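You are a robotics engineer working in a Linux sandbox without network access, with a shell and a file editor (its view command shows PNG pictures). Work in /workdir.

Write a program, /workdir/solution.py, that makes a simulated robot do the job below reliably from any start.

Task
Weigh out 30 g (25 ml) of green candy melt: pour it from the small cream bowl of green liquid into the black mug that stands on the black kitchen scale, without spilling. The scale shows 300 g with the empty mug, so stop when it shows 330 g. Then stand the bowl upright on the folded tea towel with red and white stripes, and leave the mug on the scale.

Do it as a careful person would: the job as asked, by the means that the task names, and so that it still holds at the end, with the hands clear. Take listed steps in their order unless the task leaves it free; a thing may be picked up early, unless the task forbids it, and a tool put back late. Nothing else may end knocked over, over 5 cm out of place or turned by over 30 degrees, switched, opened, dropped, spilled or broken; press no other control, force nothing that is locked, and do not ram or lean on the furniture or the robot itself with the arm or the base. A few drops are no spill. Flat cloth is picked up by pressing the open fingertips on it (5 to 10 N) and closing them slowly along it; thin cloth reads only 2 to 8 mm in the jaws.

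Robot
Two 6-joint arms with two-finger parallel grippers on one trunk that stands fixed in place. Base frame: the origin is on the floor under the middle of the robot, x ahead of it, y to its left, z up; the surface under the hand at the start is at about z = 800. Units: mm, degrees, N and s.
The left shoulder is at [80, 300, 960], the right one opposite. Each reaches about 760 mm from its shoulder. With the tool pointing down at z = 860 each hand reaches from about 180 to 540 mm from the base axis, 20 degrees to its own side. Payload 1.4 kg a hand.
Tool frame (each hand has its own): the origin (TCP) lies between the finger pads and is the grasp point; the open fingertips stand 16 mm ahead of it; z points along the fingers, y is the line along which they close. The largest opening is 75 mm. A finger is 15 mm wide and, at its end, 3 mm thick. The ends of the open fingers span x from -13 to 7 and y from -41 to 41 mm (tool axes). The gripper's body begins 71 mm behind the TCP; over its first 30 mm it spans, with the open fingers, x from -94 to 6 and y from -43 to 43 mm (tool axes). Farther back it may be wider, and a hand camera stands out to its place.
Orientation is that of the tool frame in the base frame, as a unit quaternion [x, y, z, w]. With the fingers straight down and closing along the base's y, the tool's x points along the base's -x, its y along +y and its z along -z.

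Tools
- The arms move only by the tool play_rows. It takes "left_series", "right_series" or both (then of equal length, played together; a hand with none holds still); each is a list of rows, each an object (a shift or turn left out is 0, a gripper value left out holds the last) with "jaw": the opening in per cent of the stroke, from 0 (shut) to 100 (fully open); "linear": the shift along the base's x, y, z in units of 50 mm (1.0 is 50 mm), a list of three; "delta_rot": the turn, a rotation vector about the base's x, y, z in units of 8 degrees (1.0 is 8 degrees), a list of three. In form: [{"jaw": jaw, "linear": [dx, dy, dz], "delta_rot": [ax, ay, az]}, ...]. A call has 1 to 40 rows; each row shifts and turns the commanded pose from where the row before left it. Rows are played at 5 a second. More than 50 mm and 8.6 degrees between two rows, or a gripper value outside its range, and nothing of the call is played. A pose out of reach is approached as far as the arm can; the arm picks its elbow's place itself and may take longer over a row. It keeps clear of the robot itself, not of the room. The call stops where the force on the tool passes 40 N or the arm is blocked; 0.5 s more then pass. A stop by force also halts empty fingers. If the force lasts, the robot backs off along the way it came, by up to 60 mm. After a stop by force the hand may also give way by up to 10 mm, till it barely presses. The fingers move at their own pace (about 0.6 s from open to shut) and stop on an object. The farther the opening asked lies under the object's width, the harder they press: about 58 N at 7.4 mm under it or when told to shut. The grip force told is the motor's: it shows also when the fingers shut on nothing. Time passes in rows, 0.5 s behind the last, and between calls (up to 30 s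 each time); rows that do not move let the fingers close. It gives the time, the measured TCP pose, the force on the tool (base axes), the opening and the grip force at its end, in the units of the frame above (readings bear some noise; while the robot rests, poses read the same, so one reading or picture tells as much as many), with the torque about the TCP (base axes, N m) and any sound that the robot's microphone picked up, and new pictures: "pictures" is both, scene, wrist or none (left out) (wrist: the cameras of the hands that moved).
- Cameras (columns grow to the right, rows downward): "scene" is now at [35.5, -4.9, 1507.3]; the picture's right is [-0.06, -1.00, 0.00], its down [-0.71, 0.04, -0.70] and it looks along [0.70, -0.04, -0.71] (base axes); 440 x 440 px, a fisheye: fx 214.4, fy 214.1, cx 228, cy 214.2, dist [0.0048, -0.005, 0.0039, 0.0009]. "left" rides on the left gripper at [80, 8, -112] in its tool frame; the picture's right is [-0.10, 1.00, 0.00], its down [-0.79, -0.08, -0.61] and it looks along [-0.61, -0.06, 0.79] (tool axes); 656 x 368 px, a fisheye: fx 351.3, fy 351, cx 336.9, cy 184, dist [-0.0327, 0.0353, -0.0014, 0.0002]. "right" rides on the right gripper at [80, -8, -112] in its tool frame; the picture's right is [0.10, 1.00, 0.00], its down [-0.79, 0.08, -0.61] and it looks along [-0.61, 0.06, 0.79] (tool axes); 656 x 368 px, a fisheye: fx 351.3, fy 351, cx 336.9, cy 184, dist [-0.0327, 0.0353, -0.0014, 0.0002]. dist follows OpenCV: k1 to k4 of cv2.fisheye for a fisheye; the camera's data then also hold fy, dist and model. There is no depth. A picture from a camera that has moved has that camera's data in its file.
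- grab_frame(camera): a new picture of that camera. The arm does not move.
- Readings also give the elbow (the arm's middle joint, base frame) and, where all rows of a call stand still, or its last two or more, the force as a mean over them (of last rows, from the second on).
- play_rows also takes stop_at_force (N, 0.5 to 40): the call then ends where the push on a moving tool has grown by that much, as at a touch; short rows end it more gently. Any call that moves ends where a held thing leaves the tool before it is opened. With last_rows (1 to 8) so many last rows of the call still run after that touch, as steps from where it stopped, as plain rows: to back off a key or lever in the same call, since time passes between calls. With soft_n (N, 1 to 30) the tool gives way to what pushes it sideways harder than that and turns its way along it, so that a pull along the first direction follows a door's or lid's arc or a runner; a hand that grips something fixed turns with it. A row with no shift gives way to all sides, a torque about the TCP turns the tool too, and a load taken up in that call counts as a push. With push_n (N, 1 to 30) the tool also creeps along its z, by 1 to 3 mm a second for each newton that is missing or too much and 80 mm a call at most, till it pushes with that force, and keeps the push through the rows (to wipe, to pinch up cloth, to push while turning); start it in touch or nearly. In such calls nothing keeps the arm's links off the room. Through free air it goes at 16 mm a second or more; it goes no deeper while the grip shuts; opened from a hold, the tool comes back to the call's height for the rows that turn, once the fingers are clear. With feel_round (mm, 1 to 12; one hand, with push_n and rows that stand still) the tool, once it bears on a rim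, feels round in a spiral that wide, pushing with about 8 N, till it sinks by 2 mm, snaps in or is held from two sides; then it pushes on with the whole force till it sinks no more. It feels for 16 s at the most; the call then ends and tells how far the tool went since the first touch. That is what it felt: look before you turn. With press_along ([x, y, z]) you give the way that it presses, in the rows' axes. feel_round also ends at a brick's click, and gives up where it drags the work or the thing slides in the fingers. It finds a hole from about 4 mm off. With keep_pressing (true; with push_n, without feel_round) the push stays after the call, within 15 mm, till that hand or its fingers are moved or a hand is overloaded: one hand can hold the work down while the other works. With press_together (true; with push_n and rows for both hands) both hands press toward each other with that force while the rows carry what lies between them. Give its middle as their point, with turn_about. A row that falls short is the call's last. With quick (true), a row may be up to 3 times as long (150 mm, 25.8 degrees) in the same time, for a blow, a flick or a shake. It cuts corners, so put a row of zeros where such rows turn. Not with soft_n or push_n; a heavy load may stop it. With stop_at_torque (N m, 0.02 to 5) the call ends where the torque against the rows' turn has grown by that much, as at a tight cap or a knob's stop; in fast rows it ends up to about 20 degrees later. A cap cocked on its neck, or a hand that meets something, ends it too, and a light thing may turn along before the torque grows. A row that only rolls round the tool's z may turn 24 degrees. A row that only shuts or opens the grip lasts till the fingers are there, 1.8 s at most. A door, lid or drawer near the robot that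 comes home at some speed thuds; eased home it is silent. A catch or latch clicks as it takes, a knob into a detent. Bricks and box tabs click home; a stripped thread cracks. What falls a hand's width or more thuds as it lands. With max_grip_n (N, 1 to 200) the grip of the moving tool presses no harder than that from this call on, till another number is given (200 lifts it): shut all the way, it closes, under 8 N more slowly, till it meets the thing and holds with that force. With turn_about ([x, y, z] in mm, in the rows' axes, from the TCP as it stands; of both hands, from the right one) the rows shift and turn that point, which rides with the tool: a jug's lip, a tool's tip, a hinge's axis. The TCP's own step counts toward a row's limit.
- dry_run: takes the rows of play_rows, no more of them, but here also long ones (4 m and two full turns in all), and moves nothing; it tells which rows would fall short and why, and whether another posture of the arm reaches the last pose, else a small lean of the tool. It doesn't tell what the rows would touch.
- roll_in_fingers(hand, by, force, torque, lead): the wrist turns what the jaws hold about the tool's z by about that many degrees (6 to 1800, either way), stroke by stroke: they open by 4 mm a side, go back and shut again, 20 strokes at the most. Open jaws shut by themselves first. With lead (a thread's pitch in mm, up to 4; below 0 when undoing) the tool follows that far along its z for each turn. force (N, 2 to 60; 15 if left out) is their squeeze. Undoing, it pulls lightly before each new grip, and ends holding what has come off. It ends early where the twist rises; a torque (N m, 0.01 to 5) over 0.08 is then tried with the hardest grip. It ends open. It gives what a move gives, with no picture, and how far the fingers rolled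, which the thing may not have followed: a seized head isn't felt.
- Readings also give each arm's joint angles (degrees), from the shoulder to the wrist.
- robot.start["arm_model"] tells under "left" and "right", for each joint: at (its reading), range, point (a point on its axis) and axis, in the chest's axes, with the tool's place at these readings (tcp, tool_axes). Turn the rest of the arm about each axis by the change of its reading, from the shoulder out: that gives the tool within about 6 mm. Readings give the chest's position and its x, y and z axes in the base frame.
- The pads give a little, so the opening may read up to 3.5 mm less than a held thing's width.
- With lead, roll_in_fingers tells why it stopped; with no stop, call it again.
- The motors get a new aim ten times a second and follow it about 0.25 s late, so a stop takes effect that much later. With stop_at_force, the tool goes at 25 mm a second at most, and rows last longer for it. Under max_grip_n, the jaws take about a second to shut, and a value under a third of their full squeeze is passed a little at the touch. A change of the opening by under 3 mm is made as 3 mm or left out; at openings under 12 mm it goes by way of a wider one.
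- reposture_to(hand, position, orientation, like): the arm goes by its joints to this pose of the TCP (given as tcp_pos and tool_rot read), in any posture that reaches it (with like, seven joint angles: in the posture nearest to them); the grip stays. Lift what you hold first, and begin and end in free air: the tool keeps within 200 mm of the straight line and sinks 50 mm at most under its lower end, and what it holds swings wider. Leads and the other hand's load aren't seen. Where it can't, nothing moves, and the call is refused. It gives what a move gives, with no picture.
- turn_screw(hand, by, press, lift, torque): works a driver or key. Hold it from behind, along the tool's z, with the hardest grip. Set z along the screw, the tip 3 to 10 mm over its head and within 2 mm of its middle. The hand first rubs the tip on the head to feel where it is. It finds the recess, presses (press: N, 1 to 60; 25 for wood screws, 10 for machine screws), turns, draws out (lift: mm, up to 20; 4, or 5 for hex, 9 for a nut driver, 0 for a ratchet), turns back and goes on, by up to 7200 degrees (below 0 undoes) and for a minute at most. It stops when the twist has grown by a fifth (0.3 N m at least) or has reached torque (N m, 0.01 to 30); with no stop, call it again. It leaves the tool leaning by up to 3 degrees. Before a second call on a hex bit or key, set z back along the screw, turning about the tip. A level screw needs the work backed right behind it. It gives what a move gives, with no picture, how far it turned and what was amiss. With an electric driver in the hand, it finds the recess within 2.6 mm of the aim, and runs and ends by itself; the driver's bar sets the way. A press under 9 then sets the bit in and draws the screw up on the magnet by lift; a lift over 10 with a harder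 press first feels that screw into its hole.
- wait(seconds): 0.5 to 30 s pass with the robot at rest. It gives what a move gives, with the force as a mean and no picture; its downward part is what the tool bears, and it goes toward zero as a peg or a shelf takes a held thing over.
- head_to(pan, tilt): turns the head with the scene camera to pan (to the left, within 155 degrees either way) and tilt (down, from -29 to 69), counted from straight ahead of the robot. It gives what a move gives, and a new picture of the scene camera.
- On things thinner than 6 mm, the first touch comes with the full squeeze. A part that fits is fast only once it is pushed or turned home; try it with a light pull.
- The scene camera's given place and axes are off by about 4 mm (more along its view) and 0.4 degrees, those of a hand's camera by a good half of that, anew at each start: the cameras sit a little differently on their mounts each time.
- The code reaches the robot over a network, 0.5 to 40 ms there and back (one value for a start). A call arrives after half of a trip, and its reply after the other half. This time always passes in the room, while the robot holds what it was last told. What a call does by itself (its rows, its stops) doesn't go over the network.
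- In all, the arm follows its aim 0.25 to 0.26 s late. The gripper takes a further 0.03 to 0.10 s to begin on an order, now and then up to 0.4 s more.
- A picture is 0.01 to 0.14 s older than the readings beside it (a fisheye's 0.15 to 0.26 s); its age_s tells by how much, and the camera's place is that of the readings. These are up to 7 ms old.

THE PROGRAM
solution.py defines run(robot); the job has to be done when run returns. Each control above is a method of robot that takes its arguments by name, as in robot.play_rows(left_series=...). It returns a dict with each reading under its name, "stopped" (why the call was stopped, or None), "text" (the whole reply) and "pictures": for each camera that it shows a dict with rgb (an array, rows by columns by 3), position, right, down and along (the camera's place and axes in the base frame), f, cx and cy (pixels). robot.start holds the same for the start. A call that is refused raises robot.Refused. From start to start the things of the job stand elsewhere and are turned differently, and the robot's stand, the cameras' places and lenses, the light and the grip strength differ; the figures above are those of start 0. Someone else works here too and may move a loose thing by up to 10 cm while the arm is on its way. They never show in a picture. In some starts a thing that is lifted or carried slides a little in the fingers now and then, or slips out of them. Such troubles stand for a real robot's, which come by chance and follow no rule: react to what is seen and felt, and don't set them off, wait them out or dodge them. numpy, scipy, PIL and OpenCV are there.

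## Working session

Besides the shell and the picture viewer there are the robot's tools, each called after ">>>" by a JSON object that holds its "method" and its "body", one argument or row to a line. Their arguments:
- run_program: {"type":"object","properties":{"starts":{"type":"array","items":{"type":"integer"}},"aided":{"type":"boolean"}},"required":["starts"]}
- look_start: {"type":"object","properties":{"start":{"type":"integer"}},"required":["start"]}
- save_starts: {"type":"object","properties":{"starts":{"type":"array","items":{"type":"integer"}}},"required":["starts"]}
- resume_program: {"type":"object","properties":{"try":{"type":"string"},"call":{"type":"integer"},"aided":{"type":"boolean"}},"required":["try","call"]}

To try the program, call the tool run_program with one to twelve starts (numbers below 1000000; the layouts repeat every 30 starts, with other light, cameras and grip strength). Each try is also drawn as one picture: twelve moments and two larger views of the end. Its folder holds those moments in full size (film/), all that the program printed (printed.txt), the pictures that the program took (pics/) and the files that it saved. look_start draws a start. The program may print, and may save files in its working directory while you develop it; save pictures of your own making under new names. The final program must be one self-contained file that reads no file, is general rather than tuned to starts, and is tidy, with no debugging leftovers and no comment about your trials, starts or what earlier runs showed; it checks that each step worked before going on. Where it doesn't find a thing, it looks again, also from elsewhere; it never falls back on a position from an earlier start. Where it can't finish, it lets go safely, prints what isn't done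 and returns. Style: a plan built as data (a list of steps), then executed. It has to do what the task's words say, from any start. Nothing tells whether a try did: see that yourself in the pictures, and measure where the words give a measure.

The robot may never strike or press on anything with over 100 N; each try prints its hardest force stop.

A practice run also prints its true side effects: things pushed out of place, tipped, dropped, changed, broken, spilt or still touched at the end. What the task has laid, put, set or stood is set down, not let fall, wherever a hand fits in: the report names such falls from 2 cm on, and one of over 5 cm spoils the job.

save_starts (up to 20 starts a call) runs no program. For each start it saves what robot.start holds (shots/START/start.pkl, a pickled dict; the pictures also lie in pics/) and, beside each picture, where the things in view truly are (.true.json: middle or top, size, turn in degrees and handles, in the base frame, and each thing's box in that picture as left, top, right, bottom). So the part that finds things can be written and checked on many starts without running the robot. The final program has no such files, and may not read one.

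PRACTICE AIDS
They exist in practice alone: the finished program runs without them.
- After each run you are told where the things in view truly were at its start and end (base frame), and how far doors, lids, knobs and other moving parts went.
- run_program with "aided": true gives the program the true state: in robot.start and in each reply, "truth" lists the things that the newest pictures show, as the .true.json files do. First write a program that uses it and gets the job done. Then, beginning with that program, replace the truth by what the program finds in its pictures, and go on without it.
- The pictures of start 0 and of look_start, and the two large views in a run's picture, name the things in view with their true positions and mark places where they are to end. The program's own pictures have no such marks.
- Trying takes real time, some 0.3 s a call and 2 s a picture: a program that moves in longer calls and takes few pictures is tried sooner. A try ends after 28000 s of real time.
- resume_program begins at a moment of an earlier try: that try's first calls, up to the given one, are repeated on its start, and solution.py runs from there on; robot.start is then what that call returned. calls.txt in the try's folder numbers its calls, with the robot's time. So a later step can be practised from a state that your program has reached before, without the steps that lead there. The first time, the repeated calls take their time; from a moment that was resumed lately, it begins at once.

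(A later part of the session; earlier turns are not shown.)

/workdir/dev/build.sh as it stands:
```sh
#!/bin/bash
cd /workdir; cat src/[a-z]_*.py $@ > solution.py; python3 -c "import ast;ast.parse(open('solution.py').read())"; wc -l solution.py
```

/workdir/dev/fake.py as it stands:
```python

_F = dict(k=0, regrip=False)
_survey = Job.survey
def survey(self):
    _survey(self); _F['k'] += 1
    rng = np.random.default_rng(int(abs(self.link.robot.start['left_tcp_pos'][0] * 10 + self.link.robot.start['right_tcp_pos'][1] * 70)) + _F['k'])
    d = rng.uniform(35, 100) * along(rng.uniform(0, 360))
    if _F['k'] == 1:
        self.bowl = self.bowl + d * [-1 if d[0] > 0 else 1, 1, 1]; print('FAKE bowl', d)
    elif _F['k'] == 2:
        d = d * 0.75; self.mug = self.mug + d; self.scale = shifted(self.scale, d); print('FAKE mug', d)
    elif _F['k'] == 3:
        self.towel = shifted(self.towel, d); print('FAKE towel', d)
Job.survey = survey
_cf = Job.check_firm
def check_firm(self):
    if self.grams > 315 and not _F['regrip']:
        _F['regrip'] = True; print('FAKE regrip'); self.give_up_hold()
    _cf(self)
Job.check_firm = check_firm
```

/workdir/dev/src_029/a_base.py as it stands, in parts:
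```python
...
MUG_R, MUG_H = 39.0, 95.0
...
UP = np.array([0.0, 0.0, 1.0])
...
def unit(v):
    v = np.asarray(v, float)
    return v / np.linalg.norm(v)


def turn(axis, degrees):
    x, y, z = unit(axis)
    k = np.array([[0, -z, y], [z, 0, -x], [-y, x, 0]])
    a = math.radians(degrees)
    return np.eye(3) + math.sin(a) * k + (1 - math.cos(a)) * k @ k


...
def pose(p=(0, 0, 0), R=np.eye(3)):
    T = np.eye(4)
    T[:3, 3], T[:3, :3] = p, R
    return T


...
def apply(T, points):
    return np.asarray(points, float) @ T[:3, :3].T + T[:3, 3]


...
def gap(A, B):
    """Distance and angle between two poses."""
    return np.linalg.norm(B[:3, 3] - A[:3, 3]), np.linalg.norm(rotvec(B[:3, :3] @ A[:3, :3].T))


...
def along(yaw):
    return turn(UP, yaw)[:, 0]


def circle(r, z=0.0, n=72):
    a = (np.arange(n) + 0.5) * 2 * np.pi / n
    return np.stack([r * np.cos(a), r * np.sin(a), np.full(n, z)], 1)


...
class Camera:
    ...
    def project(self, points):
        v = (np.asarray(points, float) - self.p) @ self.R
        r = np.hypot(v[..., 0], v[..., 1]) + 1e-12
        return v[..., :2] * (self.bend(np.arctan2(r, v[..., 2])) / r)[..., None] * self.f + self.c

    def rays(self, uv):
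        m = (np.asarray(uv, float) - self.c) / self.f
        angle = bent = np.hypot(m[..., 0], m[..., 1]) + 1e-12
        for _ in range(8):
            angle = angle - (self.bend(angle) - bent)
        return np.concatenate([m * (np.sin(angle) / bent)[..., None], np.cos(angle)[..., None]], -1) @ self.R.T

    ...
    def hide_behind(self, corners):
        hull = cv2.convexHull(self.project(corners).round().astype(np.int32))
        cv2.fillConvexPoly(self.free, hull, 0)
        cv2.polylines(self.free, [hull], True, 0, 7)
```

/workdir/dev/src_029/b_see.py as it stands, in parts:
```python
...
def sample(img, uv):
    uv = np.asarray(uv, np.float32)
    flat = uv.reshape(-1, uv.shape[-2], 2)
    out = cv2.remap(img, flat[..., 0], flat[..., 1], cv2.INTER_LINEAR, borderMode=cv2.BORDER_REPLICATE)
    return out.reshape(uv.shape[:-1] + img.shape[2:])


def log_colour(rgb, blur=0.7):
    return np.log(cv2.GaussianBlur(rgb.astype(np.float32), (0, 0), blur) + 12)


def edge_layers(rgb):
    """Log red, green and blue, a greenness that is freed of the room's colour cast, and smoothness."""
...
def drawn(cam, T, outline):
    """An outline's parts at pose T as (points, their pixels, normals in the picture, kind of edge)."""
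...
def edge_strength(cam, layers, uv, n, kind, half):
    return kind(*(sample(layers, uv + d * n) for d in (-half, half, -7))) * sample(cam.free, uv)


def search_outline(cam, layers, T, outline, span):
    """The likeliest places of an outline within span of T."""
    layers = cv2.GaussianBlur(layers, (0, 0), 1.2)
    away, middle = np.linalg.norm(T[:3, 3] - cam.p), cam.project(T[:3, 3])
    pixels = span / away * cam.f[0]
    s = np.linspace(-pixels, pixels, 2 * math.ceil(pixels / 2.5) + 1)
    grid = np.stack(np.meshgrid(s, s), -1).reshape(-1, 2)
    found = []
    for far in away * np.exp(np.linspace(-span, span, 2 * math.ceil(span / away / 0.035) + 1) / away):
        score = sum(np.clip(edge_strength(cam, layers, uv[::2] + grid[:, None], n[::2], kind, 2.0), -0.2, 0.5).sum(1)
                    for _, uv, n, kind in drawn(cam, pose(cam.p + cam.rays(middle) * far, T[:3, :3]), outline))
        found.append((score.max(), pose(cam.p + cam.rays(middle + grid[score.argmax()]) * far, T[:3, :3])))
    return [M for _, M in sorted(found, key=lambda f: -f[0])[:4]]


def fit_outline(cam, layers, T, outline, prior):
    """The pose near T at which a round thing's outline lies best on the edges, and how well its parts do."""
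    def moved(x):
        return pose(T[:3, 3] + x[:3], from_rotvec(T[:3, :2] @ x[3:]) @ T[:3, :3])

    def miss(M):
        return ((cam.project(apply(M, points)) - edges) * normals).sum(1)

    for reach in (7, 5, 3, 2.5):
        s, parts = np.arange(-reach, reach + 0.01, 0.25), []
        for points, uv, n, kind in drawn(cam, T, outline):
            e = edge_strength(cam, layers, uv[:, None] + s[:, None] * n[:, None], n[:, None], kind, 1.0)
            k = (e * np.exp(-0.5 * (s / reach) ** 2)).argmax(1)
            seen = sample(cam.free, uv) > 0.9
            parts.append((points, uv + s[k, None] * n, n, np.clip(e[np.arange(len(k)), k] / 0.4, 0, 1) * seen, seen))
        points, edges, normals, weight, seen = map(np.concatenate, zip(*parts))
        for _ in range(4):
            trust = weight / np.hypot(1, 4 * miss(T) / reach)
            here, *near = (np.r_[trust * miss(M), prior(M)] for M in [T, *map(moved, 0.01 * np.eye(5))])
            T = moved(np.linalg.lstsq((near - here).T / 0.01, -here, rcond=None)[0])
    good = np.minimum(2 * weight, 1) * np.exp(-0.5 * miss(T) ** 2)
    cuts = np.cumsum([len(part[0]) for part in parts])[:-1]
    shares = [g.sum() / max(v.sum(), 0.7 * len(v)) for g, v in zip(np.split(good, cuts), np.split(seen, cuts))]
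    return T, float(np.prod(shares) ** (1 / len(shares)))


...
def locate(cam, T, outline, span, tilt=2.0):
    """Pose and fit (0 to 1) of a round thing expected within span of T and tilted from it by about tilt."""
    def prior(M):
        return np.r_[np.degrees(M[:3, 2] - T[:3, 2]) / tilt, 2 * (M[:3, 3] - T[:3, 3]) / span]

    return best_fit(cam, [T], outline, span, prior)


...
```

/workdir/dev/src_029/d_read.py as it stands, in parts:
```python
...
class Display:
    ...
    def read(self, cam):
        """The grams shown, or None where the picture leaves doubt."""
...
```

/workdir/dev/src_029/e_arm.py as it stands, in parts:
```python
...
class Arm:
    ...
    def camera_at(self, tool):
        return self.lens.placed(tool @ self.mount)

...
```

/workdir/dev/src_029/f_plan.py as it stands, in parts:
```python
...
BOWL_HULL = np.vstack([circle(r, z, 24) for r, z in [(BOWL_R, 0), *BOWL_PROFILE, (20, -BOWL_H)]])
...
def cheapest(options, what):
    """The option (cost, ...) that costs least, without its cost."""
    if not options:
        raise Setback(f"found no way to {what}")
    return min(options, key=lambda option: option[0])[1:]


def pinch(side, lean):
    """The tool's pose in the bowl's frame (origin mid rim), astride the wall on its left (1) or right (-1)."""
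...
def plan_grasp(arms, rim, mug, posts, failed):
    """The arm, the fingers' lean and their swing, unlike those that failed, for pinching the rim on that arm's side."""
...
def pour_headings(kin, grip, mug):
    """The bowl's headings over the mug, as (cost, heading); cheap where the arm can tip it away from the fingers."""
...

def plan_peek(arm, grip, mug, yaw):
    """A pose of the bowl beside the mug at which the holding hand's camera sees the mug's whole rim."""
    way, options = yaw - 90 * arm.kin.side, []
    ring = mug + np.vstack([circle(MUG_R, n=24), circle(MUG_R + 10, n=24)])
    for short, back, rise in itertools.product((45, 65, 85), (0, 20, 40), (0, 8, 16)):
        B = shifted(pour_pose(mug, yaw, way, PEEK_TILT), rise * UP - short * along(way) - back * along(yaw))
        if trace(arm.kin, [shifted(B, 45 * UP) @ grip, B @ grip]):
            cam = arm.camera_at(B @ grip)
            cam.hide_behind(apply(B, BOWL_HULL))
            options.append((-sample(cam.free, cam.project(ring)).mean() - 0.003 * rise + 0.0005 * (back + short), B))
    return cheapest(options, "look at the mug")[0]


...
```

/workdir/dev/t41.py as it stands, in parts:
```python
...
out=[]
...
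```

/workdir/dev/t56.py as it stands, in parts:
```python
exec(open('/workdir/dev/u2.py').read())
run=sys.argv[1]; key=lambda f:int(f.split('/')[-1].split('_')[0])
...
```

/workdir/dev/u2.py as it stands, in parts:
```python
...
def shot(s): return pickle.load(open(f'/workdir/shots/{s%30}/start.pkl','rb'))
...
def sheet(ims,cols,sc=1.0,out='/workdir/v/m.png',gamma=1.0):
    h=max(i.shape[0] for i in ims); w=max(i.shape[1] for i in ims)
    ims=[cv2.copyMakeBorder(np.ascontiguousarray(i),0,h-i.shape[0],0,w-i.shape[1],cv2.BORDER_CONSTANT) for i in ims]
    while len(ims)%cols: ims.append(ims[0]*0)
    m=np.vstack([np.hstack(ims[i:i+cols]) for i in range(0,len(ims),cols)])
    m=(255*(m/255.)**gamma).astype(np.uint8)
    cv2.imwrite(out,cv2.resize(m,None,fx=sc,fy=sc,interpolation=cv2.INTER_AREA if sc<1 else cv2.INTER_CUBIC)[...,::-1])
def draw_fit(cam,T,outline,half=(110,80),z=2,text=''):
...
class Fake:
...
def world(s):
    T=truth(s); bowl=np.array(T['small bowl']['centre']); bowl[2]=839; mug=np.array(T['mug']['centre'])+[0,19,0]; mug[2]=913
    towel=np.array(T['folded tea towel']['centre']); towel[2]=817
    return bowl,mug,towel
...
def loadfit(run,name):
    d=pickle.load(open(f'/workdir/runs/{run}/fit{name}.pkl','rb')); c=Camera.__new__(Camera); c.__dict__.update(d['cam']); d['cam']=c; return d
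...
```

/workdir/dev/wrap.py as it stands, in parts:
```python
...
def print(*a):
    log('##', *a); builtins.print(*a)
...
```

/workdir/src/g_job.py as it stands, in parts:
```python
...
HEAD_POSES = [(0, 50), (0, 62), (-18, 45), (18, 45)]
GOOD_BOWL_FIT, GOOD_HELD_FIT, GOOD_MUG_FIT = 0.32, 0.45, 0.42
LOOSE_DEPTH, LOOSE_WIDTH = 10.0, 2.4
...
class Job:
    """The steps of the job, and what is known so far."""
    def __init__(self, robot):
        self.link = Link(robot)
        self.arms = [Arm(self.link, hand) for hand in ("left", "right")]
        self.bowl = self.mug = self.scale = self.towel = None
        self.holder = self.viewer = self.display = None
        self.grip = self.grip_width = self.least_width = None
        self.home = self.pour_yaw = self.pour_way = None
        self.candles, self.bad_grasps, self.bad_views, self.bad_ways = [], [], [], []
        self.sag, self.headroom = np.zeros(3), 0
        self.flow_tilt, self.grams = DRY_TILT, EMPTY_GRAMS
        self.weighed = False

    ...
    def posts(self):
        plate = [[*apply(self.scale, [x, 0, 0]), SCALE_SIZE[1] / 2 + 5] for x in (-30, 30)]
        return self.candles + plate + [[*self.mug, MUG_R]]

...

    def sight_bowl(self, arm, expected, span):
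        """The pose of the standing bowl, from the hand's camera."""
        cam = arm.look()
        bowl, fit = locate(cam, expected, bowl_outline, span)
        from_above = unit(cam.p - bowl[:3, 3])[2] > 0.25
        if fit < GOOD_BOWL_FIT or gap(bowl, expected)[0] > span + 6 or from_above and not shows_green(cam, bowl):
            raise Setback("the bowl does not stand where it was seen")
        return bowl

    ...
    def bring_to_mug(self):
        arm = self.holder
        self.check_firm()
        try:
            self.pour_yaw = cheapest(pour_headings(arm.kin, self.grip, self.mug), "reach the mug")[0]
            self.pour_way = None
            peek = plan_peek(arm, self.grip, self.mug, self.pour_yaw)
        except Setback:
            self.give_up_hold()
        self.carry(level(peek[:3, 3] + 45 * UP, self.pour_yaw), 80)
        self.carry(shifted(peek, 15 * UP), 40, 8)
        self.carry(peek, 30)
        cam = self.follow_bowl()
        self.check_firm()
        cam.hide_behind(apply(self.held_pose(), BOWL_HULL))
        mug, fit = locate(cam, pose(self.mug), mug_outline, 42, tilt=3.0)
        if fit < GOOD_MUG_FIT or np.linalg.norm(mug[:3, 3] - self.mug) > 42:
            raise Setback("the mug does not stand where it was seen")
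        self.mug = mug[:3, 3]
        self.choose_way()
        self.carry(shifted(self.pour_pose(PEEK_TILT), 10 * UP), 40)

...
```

View /workdir/v/m.png

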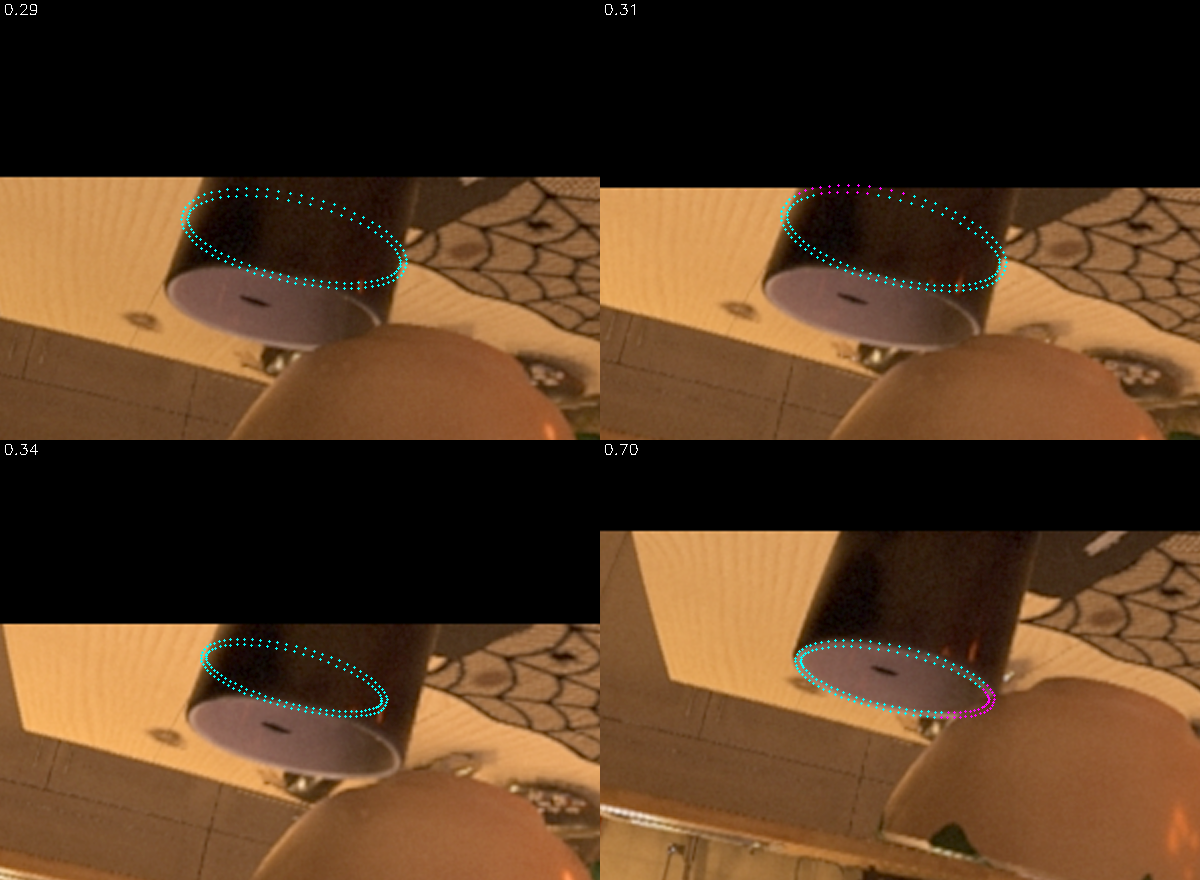

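```bash
cd /workdir; python3 - <<'EOF'
exec(open('/workdir/dev/u2.py').read())
ims=[]
for f in sorted(glob.glob('/workdir/runs/031_start3019/fit*m.pkl'))[:3]:
    d=loadfit('031_start3019',f.split('fit')[-1][:-4]); cam=d['cam']; T=d['T']
    print('exp px',cam.project(T[:3,3]),'away',np.linalg.norm(T[:3,3]-cam.p).round(),'elev',np.degrees(np.arcsin(unit(cam.p-T[:3,3])[2])).round(1))
    L=edge_layers(cam.rgb); prior=lambda M: np.r_[np.degrees(M[:3, 2] - T[:3, 2]) / 3, 2 * (M[:3, 3] - T[:3, 3]) / 42]
    for M in search_outline(cam,L,T,mug_outline,42):
        F,s=fit_outline(cam,L,M,mug_outline,prior); print('  ',M[:3,3]-T[:3,3],'->',F[:3,3]-T[:3,3],round(s,2))
    M,s=locate(cam,pose([452,-206,927]),mug_outline,20,tilt=3.); print('  true',M[:3,3]-T[:3,3],M[:2,2]*57.3,s,cam.project(M[:3,3]),'elev',np.degrees(np.arcsin(unit(cam.p-M[:3,3])[2])).round(1))
    ims+= [draw_fit(cam,T,mug_outline,half=(150,110),text='expected'),draw_fit(cam,M,mug_outline,half=(150,110),text='%.2f'%s)]
sheet(ims,2,0.8,gamma=0.7)
EOF
```

```text
exp px [190.9  43.1] away 239.0 elev 19.9
   [ 4.1  3.3 -6. ] -> [ 2.4  5.  -5.6] 0.29
   [ 2.5  9.6 -3.5] -> [ 2.4  5.3 -6.1] 0.27
   [-1.  15.5 -2. ] -> [ 2.4  4.9 -7.2] 0.27
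   [ 5.7 -3.1 -8.6] -> [ 2.5  4.8 -5.5] 0.29
  true [ 7.  -5.6 15.6] [1.6 1.4] 0.6928724442483555 [190.8  69.8] elev 15.8
exp px [192.8  38.6] away 238.0 elev 19.0
   [ 5.5  3.8 -6.6] -> [ 2.5  5.5 -6.1] 0.3
   [ 1.7  9.9 -5.1] -> [ 2.5  5.2 -6.5] 0.31
   [  7.5 -40.9 -20.2] -> [  4.8 -25.1 -14.5] 0.27
   [ 0.2 15.9 -2.7] -> [ 2.4  5.4 -7.5] 0.29
  true [ 7.2 -7.9 14.1] [2.2 1.6] 0.730380219458594 [192.1  63.9] elev 15.1
exp px [192.7  34.2] away 240.0 elev 18.8
   [ 2.4  9.5 -3.8] -> [ 2.5  3.6 -6. ] 0.28
   [  6.3 -42.1 -17.7] -> [  6.1 -40.8 -17.3] 0.34
   [  3.9 -34.  -16.7] -> [  5.5 -36.  -18.2] 0.29
   [ 3.9  3.2 -6.2] -> [ 2.4  3.6 -6. ] 0.28
  true [  7.8 -12.2  13.7] [1.8 1.9] 0.742311333549154 [190.9  60.1] elev 14.8
```

```bash
cd /workdir; cp src/b_see.py /tmp/b_before.py; python3 - <<'EOF'
s=open('src/b_see.py').read()
a=s.index('def search_outline'); b=s.index('def fit_outline')
s=s[:a]+'''def search_outline(cam, layers, T, outline, span):
    """The likeliest places of an outline within span of T. Its shape is drawn anew for each tile of the search."""
    def best_at(middle, far):
        score = sum(np.clip(edge_strength(cam, layers, uv[::2] + grid[:, None], n[::2], kind, 2.0), -0.2, 0.5).sum(1)
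                    for _, uv, n, kind in drawn(cam, pose(cam.p + cam.rays(middle) * far, T[:3, :3]), outline))
        return -score.max(), tuple(cam.p + cam.rays(middle + grid[score.argmax()]) * far)

    layers = cv2.GaussianBlur(layers, (0, 0), 1.2)
    away, tiles = np.linalg.norm(T[:3, 3] - cam.p), math.ceil(span / 15)
    pixels = span / tiles / away * cam.f[0]
    s = np.linspace(-pixels, pixels, 2 * math.ceil(pixels / 2.5) + 1)
    grid = np.stack(np.meshgrid(s, s), -1).reshape(-1, 2)
    depths = away * np.exp(np.linspace(-span, span, 2 * math.ceil(span / away / 0.035) + 1) / away)
    found = []
    for tile in itertools.product(range(1 - tiles, tiles, 2), repeat=2):
        found += sorted(best_at(cam.project(T[:3, 3]) + pixels * np.array(tile), far) for far in depths)[:4]
    return [pose(p, T[:3, :3]) for _, p in sorted(found)[:12]]


'''+s[b:]
open('src/b_see.py','w').write(s)
EOF
cat > dev/t57.py <<'EOF'
exec(open('/workdir/dev/u2.py').read())
import time
from multiprocessing import Pool
new=search_outline
src=open('/tmp/b_before.py').read(); exec(src[src.index('def search_outline'):src.index('def fit_outline')]); old=search_outline
def one(f):
    global search_outline
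    run=f.split('/')[-2]; n=f.split('fit')[-1][:-4]; d=loadfit(run,n); cam=d['cam']; rng=np.random.default_rng(int(n[:-1])); out=[]
    search_outline=new; R,s=locate(cam,d['T'],mug_outline,42,tilt=3.)
    if s<0.5: return [(run,n,'poor',s)]
    for i in range(6):
        if i<4: T=pose(R[:3,3]+unit(rng.normal(size=3))*rng.uniform(10,32))
        else: T=pose(R[:3,3]+along(rng.uniform(0,360))*rng.uniform(60,100))
        r=[run,n,i<4]
        for k in (old,new):
            search_outline=k; t=time.time(); M,s=locate(cam,T,mug_outline,42,tilt=3.); r+=[s>0.42 and gap(M,T)[0]<42,gap(M,R)[0],s,time.time()-t]
        out.append(r)
    return out
fs=sorted(glob.glob('/workdir/runs/0[23]*/fit*m.pkl'))
with Pool(2) as p: res=sum(p.map(one,fs),[])
print([r for r in res if r[2]=='poor'])
t=[r for r in res if r[2] is True]; f=[r for r in res if r[2] is False]
for name,k in (('old',3),('new',7)):
    print(name,len(t),'missed',sum(not r[k] for r in t),'wrong',[(round(r[k+1]),round(r[k+2],2)) for r in t if r[k] and r[k+1]>7],'false',len(f),[(round(r[k+1]),round(r[k+2],2)) for r in f if r[k]],'t %.2f'%np.mean([r[k+3] for r in t]))
EOF
time python3 dev/t57.py
```

```text
[('020_start148', '771m', 'poor', 0.4972347330645029), ('025_start229', '048m', 'poor', 0.4606959630677724)]
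old 304 missed 21 wrong [(10, 0.44), (11, 0.75), (27, 0.47), (8, 0.64), (32, 0.58), (34, 0.69), (8, 0.72), (17, 0.6), (11, 0.68), (28, 0.5), (27, 0.61), (20, 0.5)] false 152 [(37, 0.58), (93, 0.52), (65, 0.42), (67, 0.45), (86, 0.49), (84, 0.46), (51, 0.51), (65, 0.43), (74, 0.44), (50, 0.46), (55, 0.57), (81, 0.44), (93, 0.46), (82, 0.45), (86, 0.42), (24, 0.47), (75, 0.43), (107, 0.54), (75, 0.43)] t 0.27
new 304 missed 4 wrong [(10, 0.44), (9, 0.45), (34, 0.71), (35, 0.71)] false 152 [(89, 0.47), (37, 0.58), (93, 0.52), (64, 0.49), (66, 0.47), (101, 0.45), (67, 0.48), (61, 0.6), (37, 0.61), (68, 0.44), (63, 0.49), (29, 0.6), (75, 0.53), (63, 0.42), (70, 0.5), (73, 0.5), (68, 0.5), (86, 0.5), (79, 0.45), (59, 0.47), (72, 0.48), (106, 0.44), (75, 0.57), (72, 0.51), (73, 0.42)] t 0.46
real	3m10.795s
user	6m4.262s
sys	0m5.826s
```

```bash
cd /workdir; cat > dev/t58.py <<'EOF'
exec(open('/workdir/dev/u2.py').read())
from multiprocessing import Pool
def feat(cam,M):
    light=log_colour(cam.rgb).mean(2)
    def seen(points):
        uv=cam.project(apply(M,points)); return sample(light,uv)[sample(cam.free,uv)>0.9]
    eye=apply(np.linalg.inv(M),cam.p); near=circle(1.0)@eye/np.hypot(*eye[:2])>0.5
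    inside=seen(np.vstack([circle(12),circle(26)])); wall=seen(np.vstack([circle(MUG_R,z)[near] for z in (-6,-12,-18)]))
    if len(inside)<10 or len(wall)<10: return -9,-9,-9,len(inside),len(wall)
    return np.percentile(inside,25)-np.percentile(wall,75), np.percentile(wall,75)-np.median(light), np.subtract(*np.percentile(inside,[85,15])),len(inside),len(wall)
def one(f):
    run=f.split('/')[-2]; n=f.split('fit')[-1][:-4]; d=loadfit(run,n); cam=d['cam']; rng=np.random.default_rng(int(n[:-1])); out=[]
    R,s=locate(cam,d['T'],mug_outline,42,tilt=3.); out.append((run,n,'true',0,s,*feat(cam,R)))
    for i in range(6):
        T=pose(R[:3,3]+along(rng.uniform(0,360))*rng.uniform(40,100))
        M,s=locate(cam,T,mug_outline,42,tilt=3.)
        if s>0.42 and gap(M,T)[0]<42 and gap(M,R)[0]>8: out.append((run,n,'false',gap(M,R)[0],s,*feat(cam,M)))
    return out
fs=sorted(glob.glob('/workdir/runs/0[23]*/fit*m.pkl'))
with Pool(2) as p: res=sum(p.map(one,fs),[])
pickle.dump(res,open('/tmp/t58.pkl','wb'))
t=[r for r in res if r[2]=='true']; f=[r for r in res if r[2]=='false']
fmt=lambda r:'%s %s %s off %.0f fit %.2f contrast %.2f wall %.2f spread %.2f n %d %d'%r
print(len(t),len(f),'true fits',(100*np.sort([r[4] for r in t])[:14]).round())
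for r in sorted(t,key=lambda r:r[5])[:7]+sorted(t,key=lambda r:-r[6])[:2]+sorted(t,key=lambda r:-r[7])[:2]: print(fmt(r))
for r in sorted(f,key=lambda r:-r[5])[:22]: print(fmt(r))
EOF
time python3 dev/t58.py
```

```text
78 71 true fits [46. 50. 54. 54. 56. 56. 56. 58. 59. 60. 65. 67. 67. 67.]
020_start148 1075m true off 0 fit 0.56 contrast -9.00 wall -9.00 spread -9.00 n 144 9
022_start148 075m true off 0 fit 0.67 contrast -9.00 wall -9.00 spread -9.00 n 144 9
024_start214 045m true off 0 fit 0.67 contrast -9.00 wall -9.00 spread -9.00 n 144 4
024_start215 028m true off 0 fit 0.67 contrast -9.00 wall -9.00 spread -9.00 n 144 7
025_start229 048m true off 0 fit 0.46 contrast -0.74 wall 0.51 spread 0.31 n 144 72
028_start1063 189m true off 0 fit 0.75 contrast 0.24 wall -1.08 spread 0.21 n 144 28
028_start1056 177m true off 0 fit 0.77 contrast 0.34 wall -1.16 spread 0.19 n 144 51
025_start229 048m true off 0 fit 0.46 contrast -0.74 wall 0.51 spread 0.31 n 144 72
022_start135 036m true off 0 fit 0.77 contrast 1.09 wall -0.90 spread 0.17 n 144 72
023_start185 047m true off 0 fit 0.75 contrast 0.95 wall -1.13 spread 0.47 n 144 57
022_start61 042m true off 0 fit 0.78 contrast 0.86 wall -1.15 spread 0.46 n 144 25
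025_start227 175m false off 35 fit 0.71 contrast 1.25 wall -1.16 spread 0.17 n 144 72
025_start227 175m false off 35 fit 0.71 contrast 1.25 wall -1.16 spread 0.17 n 144 72
025_start222 032m false off 60 fit 0.60 contrast 0.97 wall -1.03 spread 0.74 n 144 14
020_start148 623m false off 12 fit 0.48 contrast 0.67 wall -1.32 spread 0.18 n 144 16
020_start148 035m false off 8 fit 0.61 contrast 0.66 wall -1.38 spread 0.17 n 144 10
031_start3021 030m false off 102 fit 0.44 contrast 0.49 wall 0.26 spread 0.08 n 144 64
031_start3019 040m false off 72 fit 0.45 contrast 0.39 wall -0.35 spread 0.22 n 144 72
025_start227 175m false off 46 fit 0.51 contrast 0.38 wall -0.50 spread 0.65 n 144 72
031_start3019 030m false off 86 fit 0.43 contrast 0.25 wall -0.23 spread 0.19 n 144 72
020_start148 771m false off 62 fit 0.47 contrast 0.24 wall -0.60 spread 0.66 n 144 25
020_start148 475m false off 101 fit 0.56 contrast 0.21 wall -0.48 spread 0.42 n 144 72
020_start148 475m false off 99 fit 0.55 contrast 0.19 wall -0.47 spread 0.43 n 144 72
020_start148 475m false off 128 fit 0.53 contrast 0.16 wall -0.46 spread 0.41 n 144 72
020_start148 181m false off 65 fit 0.49 contrast 0.09 wall -0.29 spread 0.43 n 144 23
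020_start148 035m false off 62 fit 0.48 contrast 0.09 wall -0.28 spread 0.42 n 144 23
028_start1056 028m false off 84 fit 0.42 contrast 0.08 wall -0.38 spread 0.58 n 143 44
020_start141 041m false off 63 fit 0.58 contrast 0.06 wall 0.25 spread 0.10 n 144 72
028_start1056 028m false off 84 fit 0.43 contrast 0.01 wall -0.35 spread 0.58 n 142 44
020_start148 475m false off 65 fit 0.47 contrast 0.01 wall -0.22 spread 0.46 n 144 23
020_start148 329m false off 64 fit 0.48 contrast -0.00 wall -0.20 spread 0.43 n 144 24
022_start170 031m false off 92 fit 0.51 contrast -0.02 wall -0.04 spread 0.71 n 129 27
031_start3024 030m false off 81 fit 0.47 contrast -0.06 wall -0.15 spread 0.49 n 144 72
real	1m28.829s
user	2m54.104s
sys	0m1.428s
```

```bash
cd /workdir; grep -h -A1 "mug_" runs/025_start229/log.txt | cut -c1-150; python3 - <<'EOF'
exec(open('/workdir/dev/u2.py').read())
ims=[]
for a in ['025_start229:048m','025_start227:175m','025_start222:032m','024_start214:045m','020_start148:1075m','028_start1063:189m']:
    run,n=a.split(':'); d=loadfit(run,n); cam=d['cam']; M,s=locate(cam,d['T'],mug_outline,42,tilt=3.)
    im=cam.rgb.copy()
    for T,c in ((d['T'],(255,0,0)),(M,(0,255,255))):
        for p in cam.project(apply(T,circle(39,n=36))): cv2.circle(im,tuple(int(round(v)) for v in p),1,c,-1)
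    im[cam.free<0.5]//=2
    cv2.putText(im,a+' %.2f'%s,(3,360),0,0.6,(255,255,255),1); ims.append(im)
sheet(ims,3,0.9,gamma=0.7)
EOF
```

```text
48 mug_ 42 fit 0.46 at [ 407.5 -153.6  945.5] d [19.9 37.7 32.5] tilt [-0.  -5.3]  []
## Could not bring the bowl over the mug: the mug does not stand where it was seen.
--
56 mug_ 42 fit 0.74 at [ 460.5 -194.3  916.9] d [-1.5  3.7  3.9] tilt [ 1.7 -1.1]  []
56 way back 0
--
176 mug_ 42 fit 0.73 at [ 460.3 -195.   917.3] d [-1.7  3.   4.3] tilt [ 0.9 -2. ]  []
176 way back 0
```

View /workdir/v/m.png

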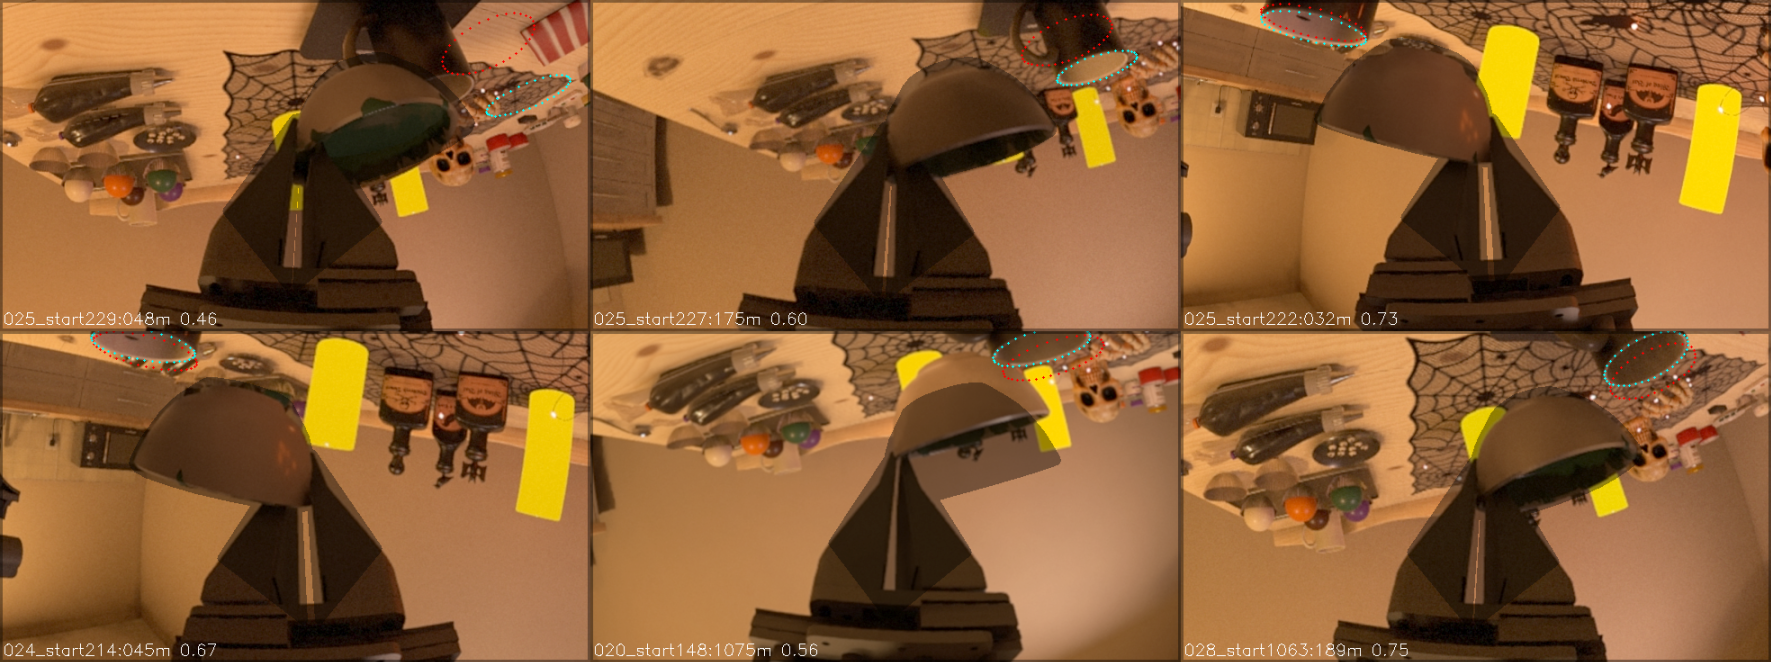

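```bash
cd /workdir; cat >> src/b_see.py <<'EOF'


def shows_black_wall(cam, mug):
    """Whether the wall under a mug's rim at this pose looks black, as far as the picture shows it."""
    light, eye = log_colour(cam.rgb).mean(2), apply(np.linalg.inv(mug), cam.p)
    wall = np.vstack([circle(MUG_R, z) for z in (-4, -9, -14, -19)])
    uv = cam.project(apply(mug, wall[wall[:, :2] @ unit(eye[:2]) > 0.3 * MUG_R]))
    seen = sample(light, uv)[sample(cam.free, uv) > 0.9]
    return len(seen) > 5 and np.percentile(seen, 75) < np.median(light) - 0.65
EOF
python3 - <<'EOF'
s=open('/workdir/dev/t58.py').read()
a=s.index('def feat'); b=s.index('def one')
s=s[:a]+'''def feat(cam,mug):
    light, eye = log_colour(cam.rgb).mean(2), apply(np.linalg.inv(mug), cam.p)
    wall = np.vstack([circle(MUG_R, z) for z in (-4, -9, -14, -19)])
    uv = cam.project(apply(mug, wall[wall[:, :2] @ unit(eye[:2]) > 0.3 * MUG_R]))
    seen = sample(light, uv)[sample(cam.free, uv) > 0.9]
    return (np.median(light)-np.percentile(seen,75) if len(seen) else -9), 0,0,len(seen),shows_black_wall(cam,mug)
'''+s[b:]
open('/workdir/dev/t58.py','w').write(s.replace("+sorted(t,key=lambda r:-r[6])[:2]+sorted(t,key=lambda r:-r[7])[:2]","+sorted(t,key=lambda r:r[8])[:4]").replace('[:22]','[:16]'))
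EOF
python3 dev/t58.py
```

```text
78 71 true fits [46. 50. 54. 54. 56. 56. 56. 58. 59. 60. 65. 67. 67. 67.]
025_start229 048m true off 0 fit 0.46 contrast -0.53 wall 0.00 spread 0.00 n 116 0
024_start214 045m true off 0 fit 0.67 contrast 0.74 wall 0.00 spread 0.00 n 14 1
031_start3004 028m true off 0 fit 0.80 contrast 0.75 wall 0.00 spread 0.00 n 38 1
024_start215 028m true off 0 fit 0.67 contrast 0.76 wall 0.00 spread 0.00 n 17 1
024_start218 032m true off 0 fit 0.79 contrast 0.79 wall 0.00 spread 0.00 n 115 1
031_start3021 030m true off 0 fit 0.75 contrast 0.80 wall 0.00 spread 0.00 n 116 1
025_start227 175m true off 0 fit 0.60 contrast 0.80 wall 0.00 spread 0.00 n 116 1
024_start214 045m true off 0 fit 0.67 contrast 0.74 wall 0.00 spread 0.00 n 14 1
024_start215 028m true off 0 fit 0.67 contrast 0.76 wall 0.00 spread 0.00 n 17 1
020_start148 1075m true off 0 fit 0.56 contrast 1.15 wall 0.00 spread 0.00 n 22 1
022_start148 075m true off 0 fit 0.67 contrast 1.12 wall 0.00 spread 0.00 n 22 1
020_start148 623m false off 12 fit 0.48 contrast 1.28 wall 0.00 spread 0.00 n 31 1
020_start148 035m false off 8 fit 0.61 contrast 1.27 wall 0.00 spread 0.00 n 21 1
020_start148 1075m false off 8 fit 0.57 contrast 1.19 wall 0.00 spread 0.00 n 22 1
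025_start227 175m false off 35 fit 0.71 contrast 1.01 wall 0.00 spread 0.00 n 116 1
025_start227 175m false off 35 fit 0.71 contrast 1.00 wall 0.00 spread 0.00 n 116 1
023_start188 032m false off 76 fit 0.43 contrast 0.77 wall 0.00 spread 0.00 n 18 1
031_start3004 028m false off 74 fit 0.58 contrast 0.58 wall 0.00 spread 0.00 n 16 0
020_start148 771m false off 62 fit 0.47 contrast 0.55 wall 0.00 spread 0.00 n 43 0
025_start222 032m false off 60 fit 0.60 contrast 0.53 wall 0.00 spread 0.00 n 33 0
028_start1056 028m false off 84 fit 0.43 contrast 0.46 wall 0.00 spread 0.00 n 73 0
028_start1056 028m false off 84 fit 0.42 contrast 0.46 wall 0.00 spread 0.00 n 73 0
020_start148 475m false off 99 fit 0.55 contrast 0.41 wall 0.00 spread 0.00 n 116 0
020_start148 475m false off 101 fit 0.56 contrast 0.41 wall 0.00 spread 0.00 n 116 0
020_start148 475m false off 128 fit 0.53 contrast 0.40 wall 0.00 spread 0.00 n 116 0
031_start3019 040m false off 72 fit 0.45 contrast 0.34 wall 0.00 spread 0.00 n 116 0
025_start227 175m false off 46 fit 0.51 contrast 0.32 wall 0.00 spread 0.00 n 116 0
```

```bash
cd /workdir; python3 - <<'EOF'
def sub(f,a,b):
    s=open(f).read(); assert s.count(a)==1,(f,a,s.count(a)); open(f,'w').write(s.replace(a,b))
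g='src/g_job.py'
sub('src/b_see.py','np.median(light) - 0.65','np.median(light) - 0.5')
sub(g,'0.32, 0.45, 0.42','0.32, 0.45, 0.48')
sub(g,'''        self.candles, self.bad_grasps, self.bad_views, self.bad_ways = [], [], [], []
''','''        self.candles, self.bad_grasps, self.bad_peeks, self.bad_views, self.bad_ways = [], [], [], [], []
''')
sub(g,'plan_peek(arm, self.grip, self.mug, self.pour_yaw)','plan_peek(arm, self.grip, self.mug, self.pour_yaw, self.bad_peeks)')
sub(g,'''        if fit < GOOD_MUG_FIT or np.linalg.norm(mug[:3, 3] - self.mug) > 42:
''','''        if fit < GOOD_MUG_FIT or np.linalg.norm(mug[:3, 3] - self.mug) > 42 or not shows_black_wall(cam, mug):
            self.bad_peeks.append(peek)
''')
f='src/f_plan.py'
sub(f,'''def plan_peek(arm, grip, mug, yaw):
    """A pose of the bowl beside the mug at which the holding hand's camera sees the mug's whole rim."""''','''def plan_peek(arm, grip, mug, yaw, tried):
    """A pose of the bowl beside the mug, unlike those tried, at which the holding hand's camera sees the mug's rim."""''')
sub(f,'''            options.append((-sample(cam.free, cam.project(ring)).mean() - 0.003 * rise + 0.0005 * (back + short), B))
''','''            cost = (0.0005 * (back + short) - 0.003 * rise - sample(cam.free, cam.project(ring)).mean()
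                    + sum(0.01 * max(0, 25 - gap(B, old)[0]) for old in tried))
            options.append((cost, B))
''')
EOF
cat > dev/t59.py <<'EOF'
exec(open('/workdir/dev/u2.py').read())
for s in (0,2,5,12,14,19,20,28):
    st=shot(s); j=Job(Fake(st)); bowl,mug,towel=world(s); j.mug=mug; j.scale=pose(mug+[-18,-1,-95]); j.candles=[[mug[0]+295,mug[1]-39,950,38],[mug[0]+456,mug[1]+264,988,38]]
    arm,lean,sw=plan_grasp(j.arms,bowl,mug,j.posts(),[]); kin=arm.kin; grip=pinch(kin.side,lean); py=cheapest(pour_headings(kin,grip,mug),'tip')[0]; tried=[]; o=''
    for k in range(4):
        B=plan_peek(arm,grip,mug,py,tried); tried.append(B); cam=arm.camera_at(B@grip); cam.hide_behind(apply(B,BOWL_HULL)); uv=cam.project(mug+circle(39))
        o+=' | %s vis %.2f top %.0f'%(((B[:3,3]-mug)@turn(UP,py)).round().astype(int),sample(cam.free,uv).mean(),uv[:,1].min())
    print(s,arm.hand[0],lean,o)
EOF
python3 dev/t59.py; python3 dev/t32.py
```

```text
0 l 56  | [-40  97  58] vis 1.00 top 20 | [-20 117  58] vis 1.00 top 9 | [-20  77  58] vis 1.00 top 6 | [-40 117  66] vis 1.00 top 7
2 r 38  | [ -20 -117   66] vis 1.00 top 19 | [  0 -97  58] vis 1.00 top 7 | [ -40 -117   74] vis 1.00 top 27 | [-20 -97  74] vis 1.00 top 6
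5 l 56  | [-40  77  66] vis 1.00 top 11 | [-40 117  66] vis 1.00 top 12 | [-20  97  58] vis 1.00 top 13 | [-20  77  58] vis 1.00 top 12
12 l 62  | [-40  77  58] vis 1.00 top 14 | [-40 117  58] vis 1.00 top 15 | [-20  97  58] vis 1.00 top 4 | [-20 117  58] vis 1.00 top 6
14 l 40  | [-20 117  66] vis 1.00 top 14 | [-40 117  74] vis 1.00 top 21 | [ 0 97 58] vis 0.95 top 2 | [-20  97  74] vis 0.90 top 0
19 r 38  | [ -20 -117   66] vis 1.00 top 16 | [  0 -97  58] vis 1.00 top 3 | [ -40 -117   74] vis 1.00 top 25 | [-20 -97  74] vis 1.00 top 3
20 r 54  | [-40 -97  66] vis 1.00 top 11 | [ -20 -117   58] vis 1.00 top 12 | [-20 -77  58] vis 1.00 top 10 | [ -40 -117   66] vis 1.00 top 12
28 r 48  | [ -40 -117   66] vis 1.00 top 19 | [-20 -97  58] vis 1.00 top 15 | [-40 -97  74] vis 1.00 top 7 | [ -20 -117   58] vis 1.00 top 16
45 true 43 [('0.41', 1, 1, 1), ('0.42', 1, 1, 1), ('0.43', 1, 1, 1), ('0.43', 1, 1, 1), ('0.47', 1, 1, 1)] rejected by other []
45 false 129 4 [('0.37', 1, 26), ('0.26', 0, 105), ('0.19', 1, 110), ('0.19', 1, 107)]
20 true 33 [('0.52', 1, 1, 0), ('0.53', 1, 1, 1), ('0.53', 1, 1, 0), ('0.54', 1, 1, 1), ('0.54', 1, 1, 0)] rejected by other []
20 false 99 24 [('0.31', 0, 56), ('0.29', 0, 76), ('0.28', 0, 111), ('0.27', 0, 61), ('0.27', 0, 90), ('0.26', 0, 56), ('0.25', 0, 77), ('0.25', 0, 60), ('0.25', 0, 53), ('0.25', 0, 105), ('0.25', 0, 54), ('0.24', 0, 52), ('0.24', 0, 81), ('0.24', 0, 47)]
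12 true 84 [('0.44', 1, 1, 0), ('0.46', 1, 1, 0), ('0.47', 1, 1, 0), ('0.48', 1, 1, 0), ('0.49', 1, 1, 0)] rejected by other []
12 false 252 155 [('0.57', 0, 66), ('0.54', 0, 82), ('0.40', 0, 47), ('0.39', 0, 66), ('0.39', 0, 34), ('0.39', 0, 70), ('0.37', 0, 71), ('0.36', 0, 41), ('0.36', 0, 80), ('0.36', 0, 67), ('0.36', 0, 85), ('0.36', 0, 62), ('0.35', 0, 42), ('0.35', 0, 37)]
```

```bash
cd /workdir; dev/build.sh dev/wrap.py dev/fake.py
```

```text
1551 solution.py
```

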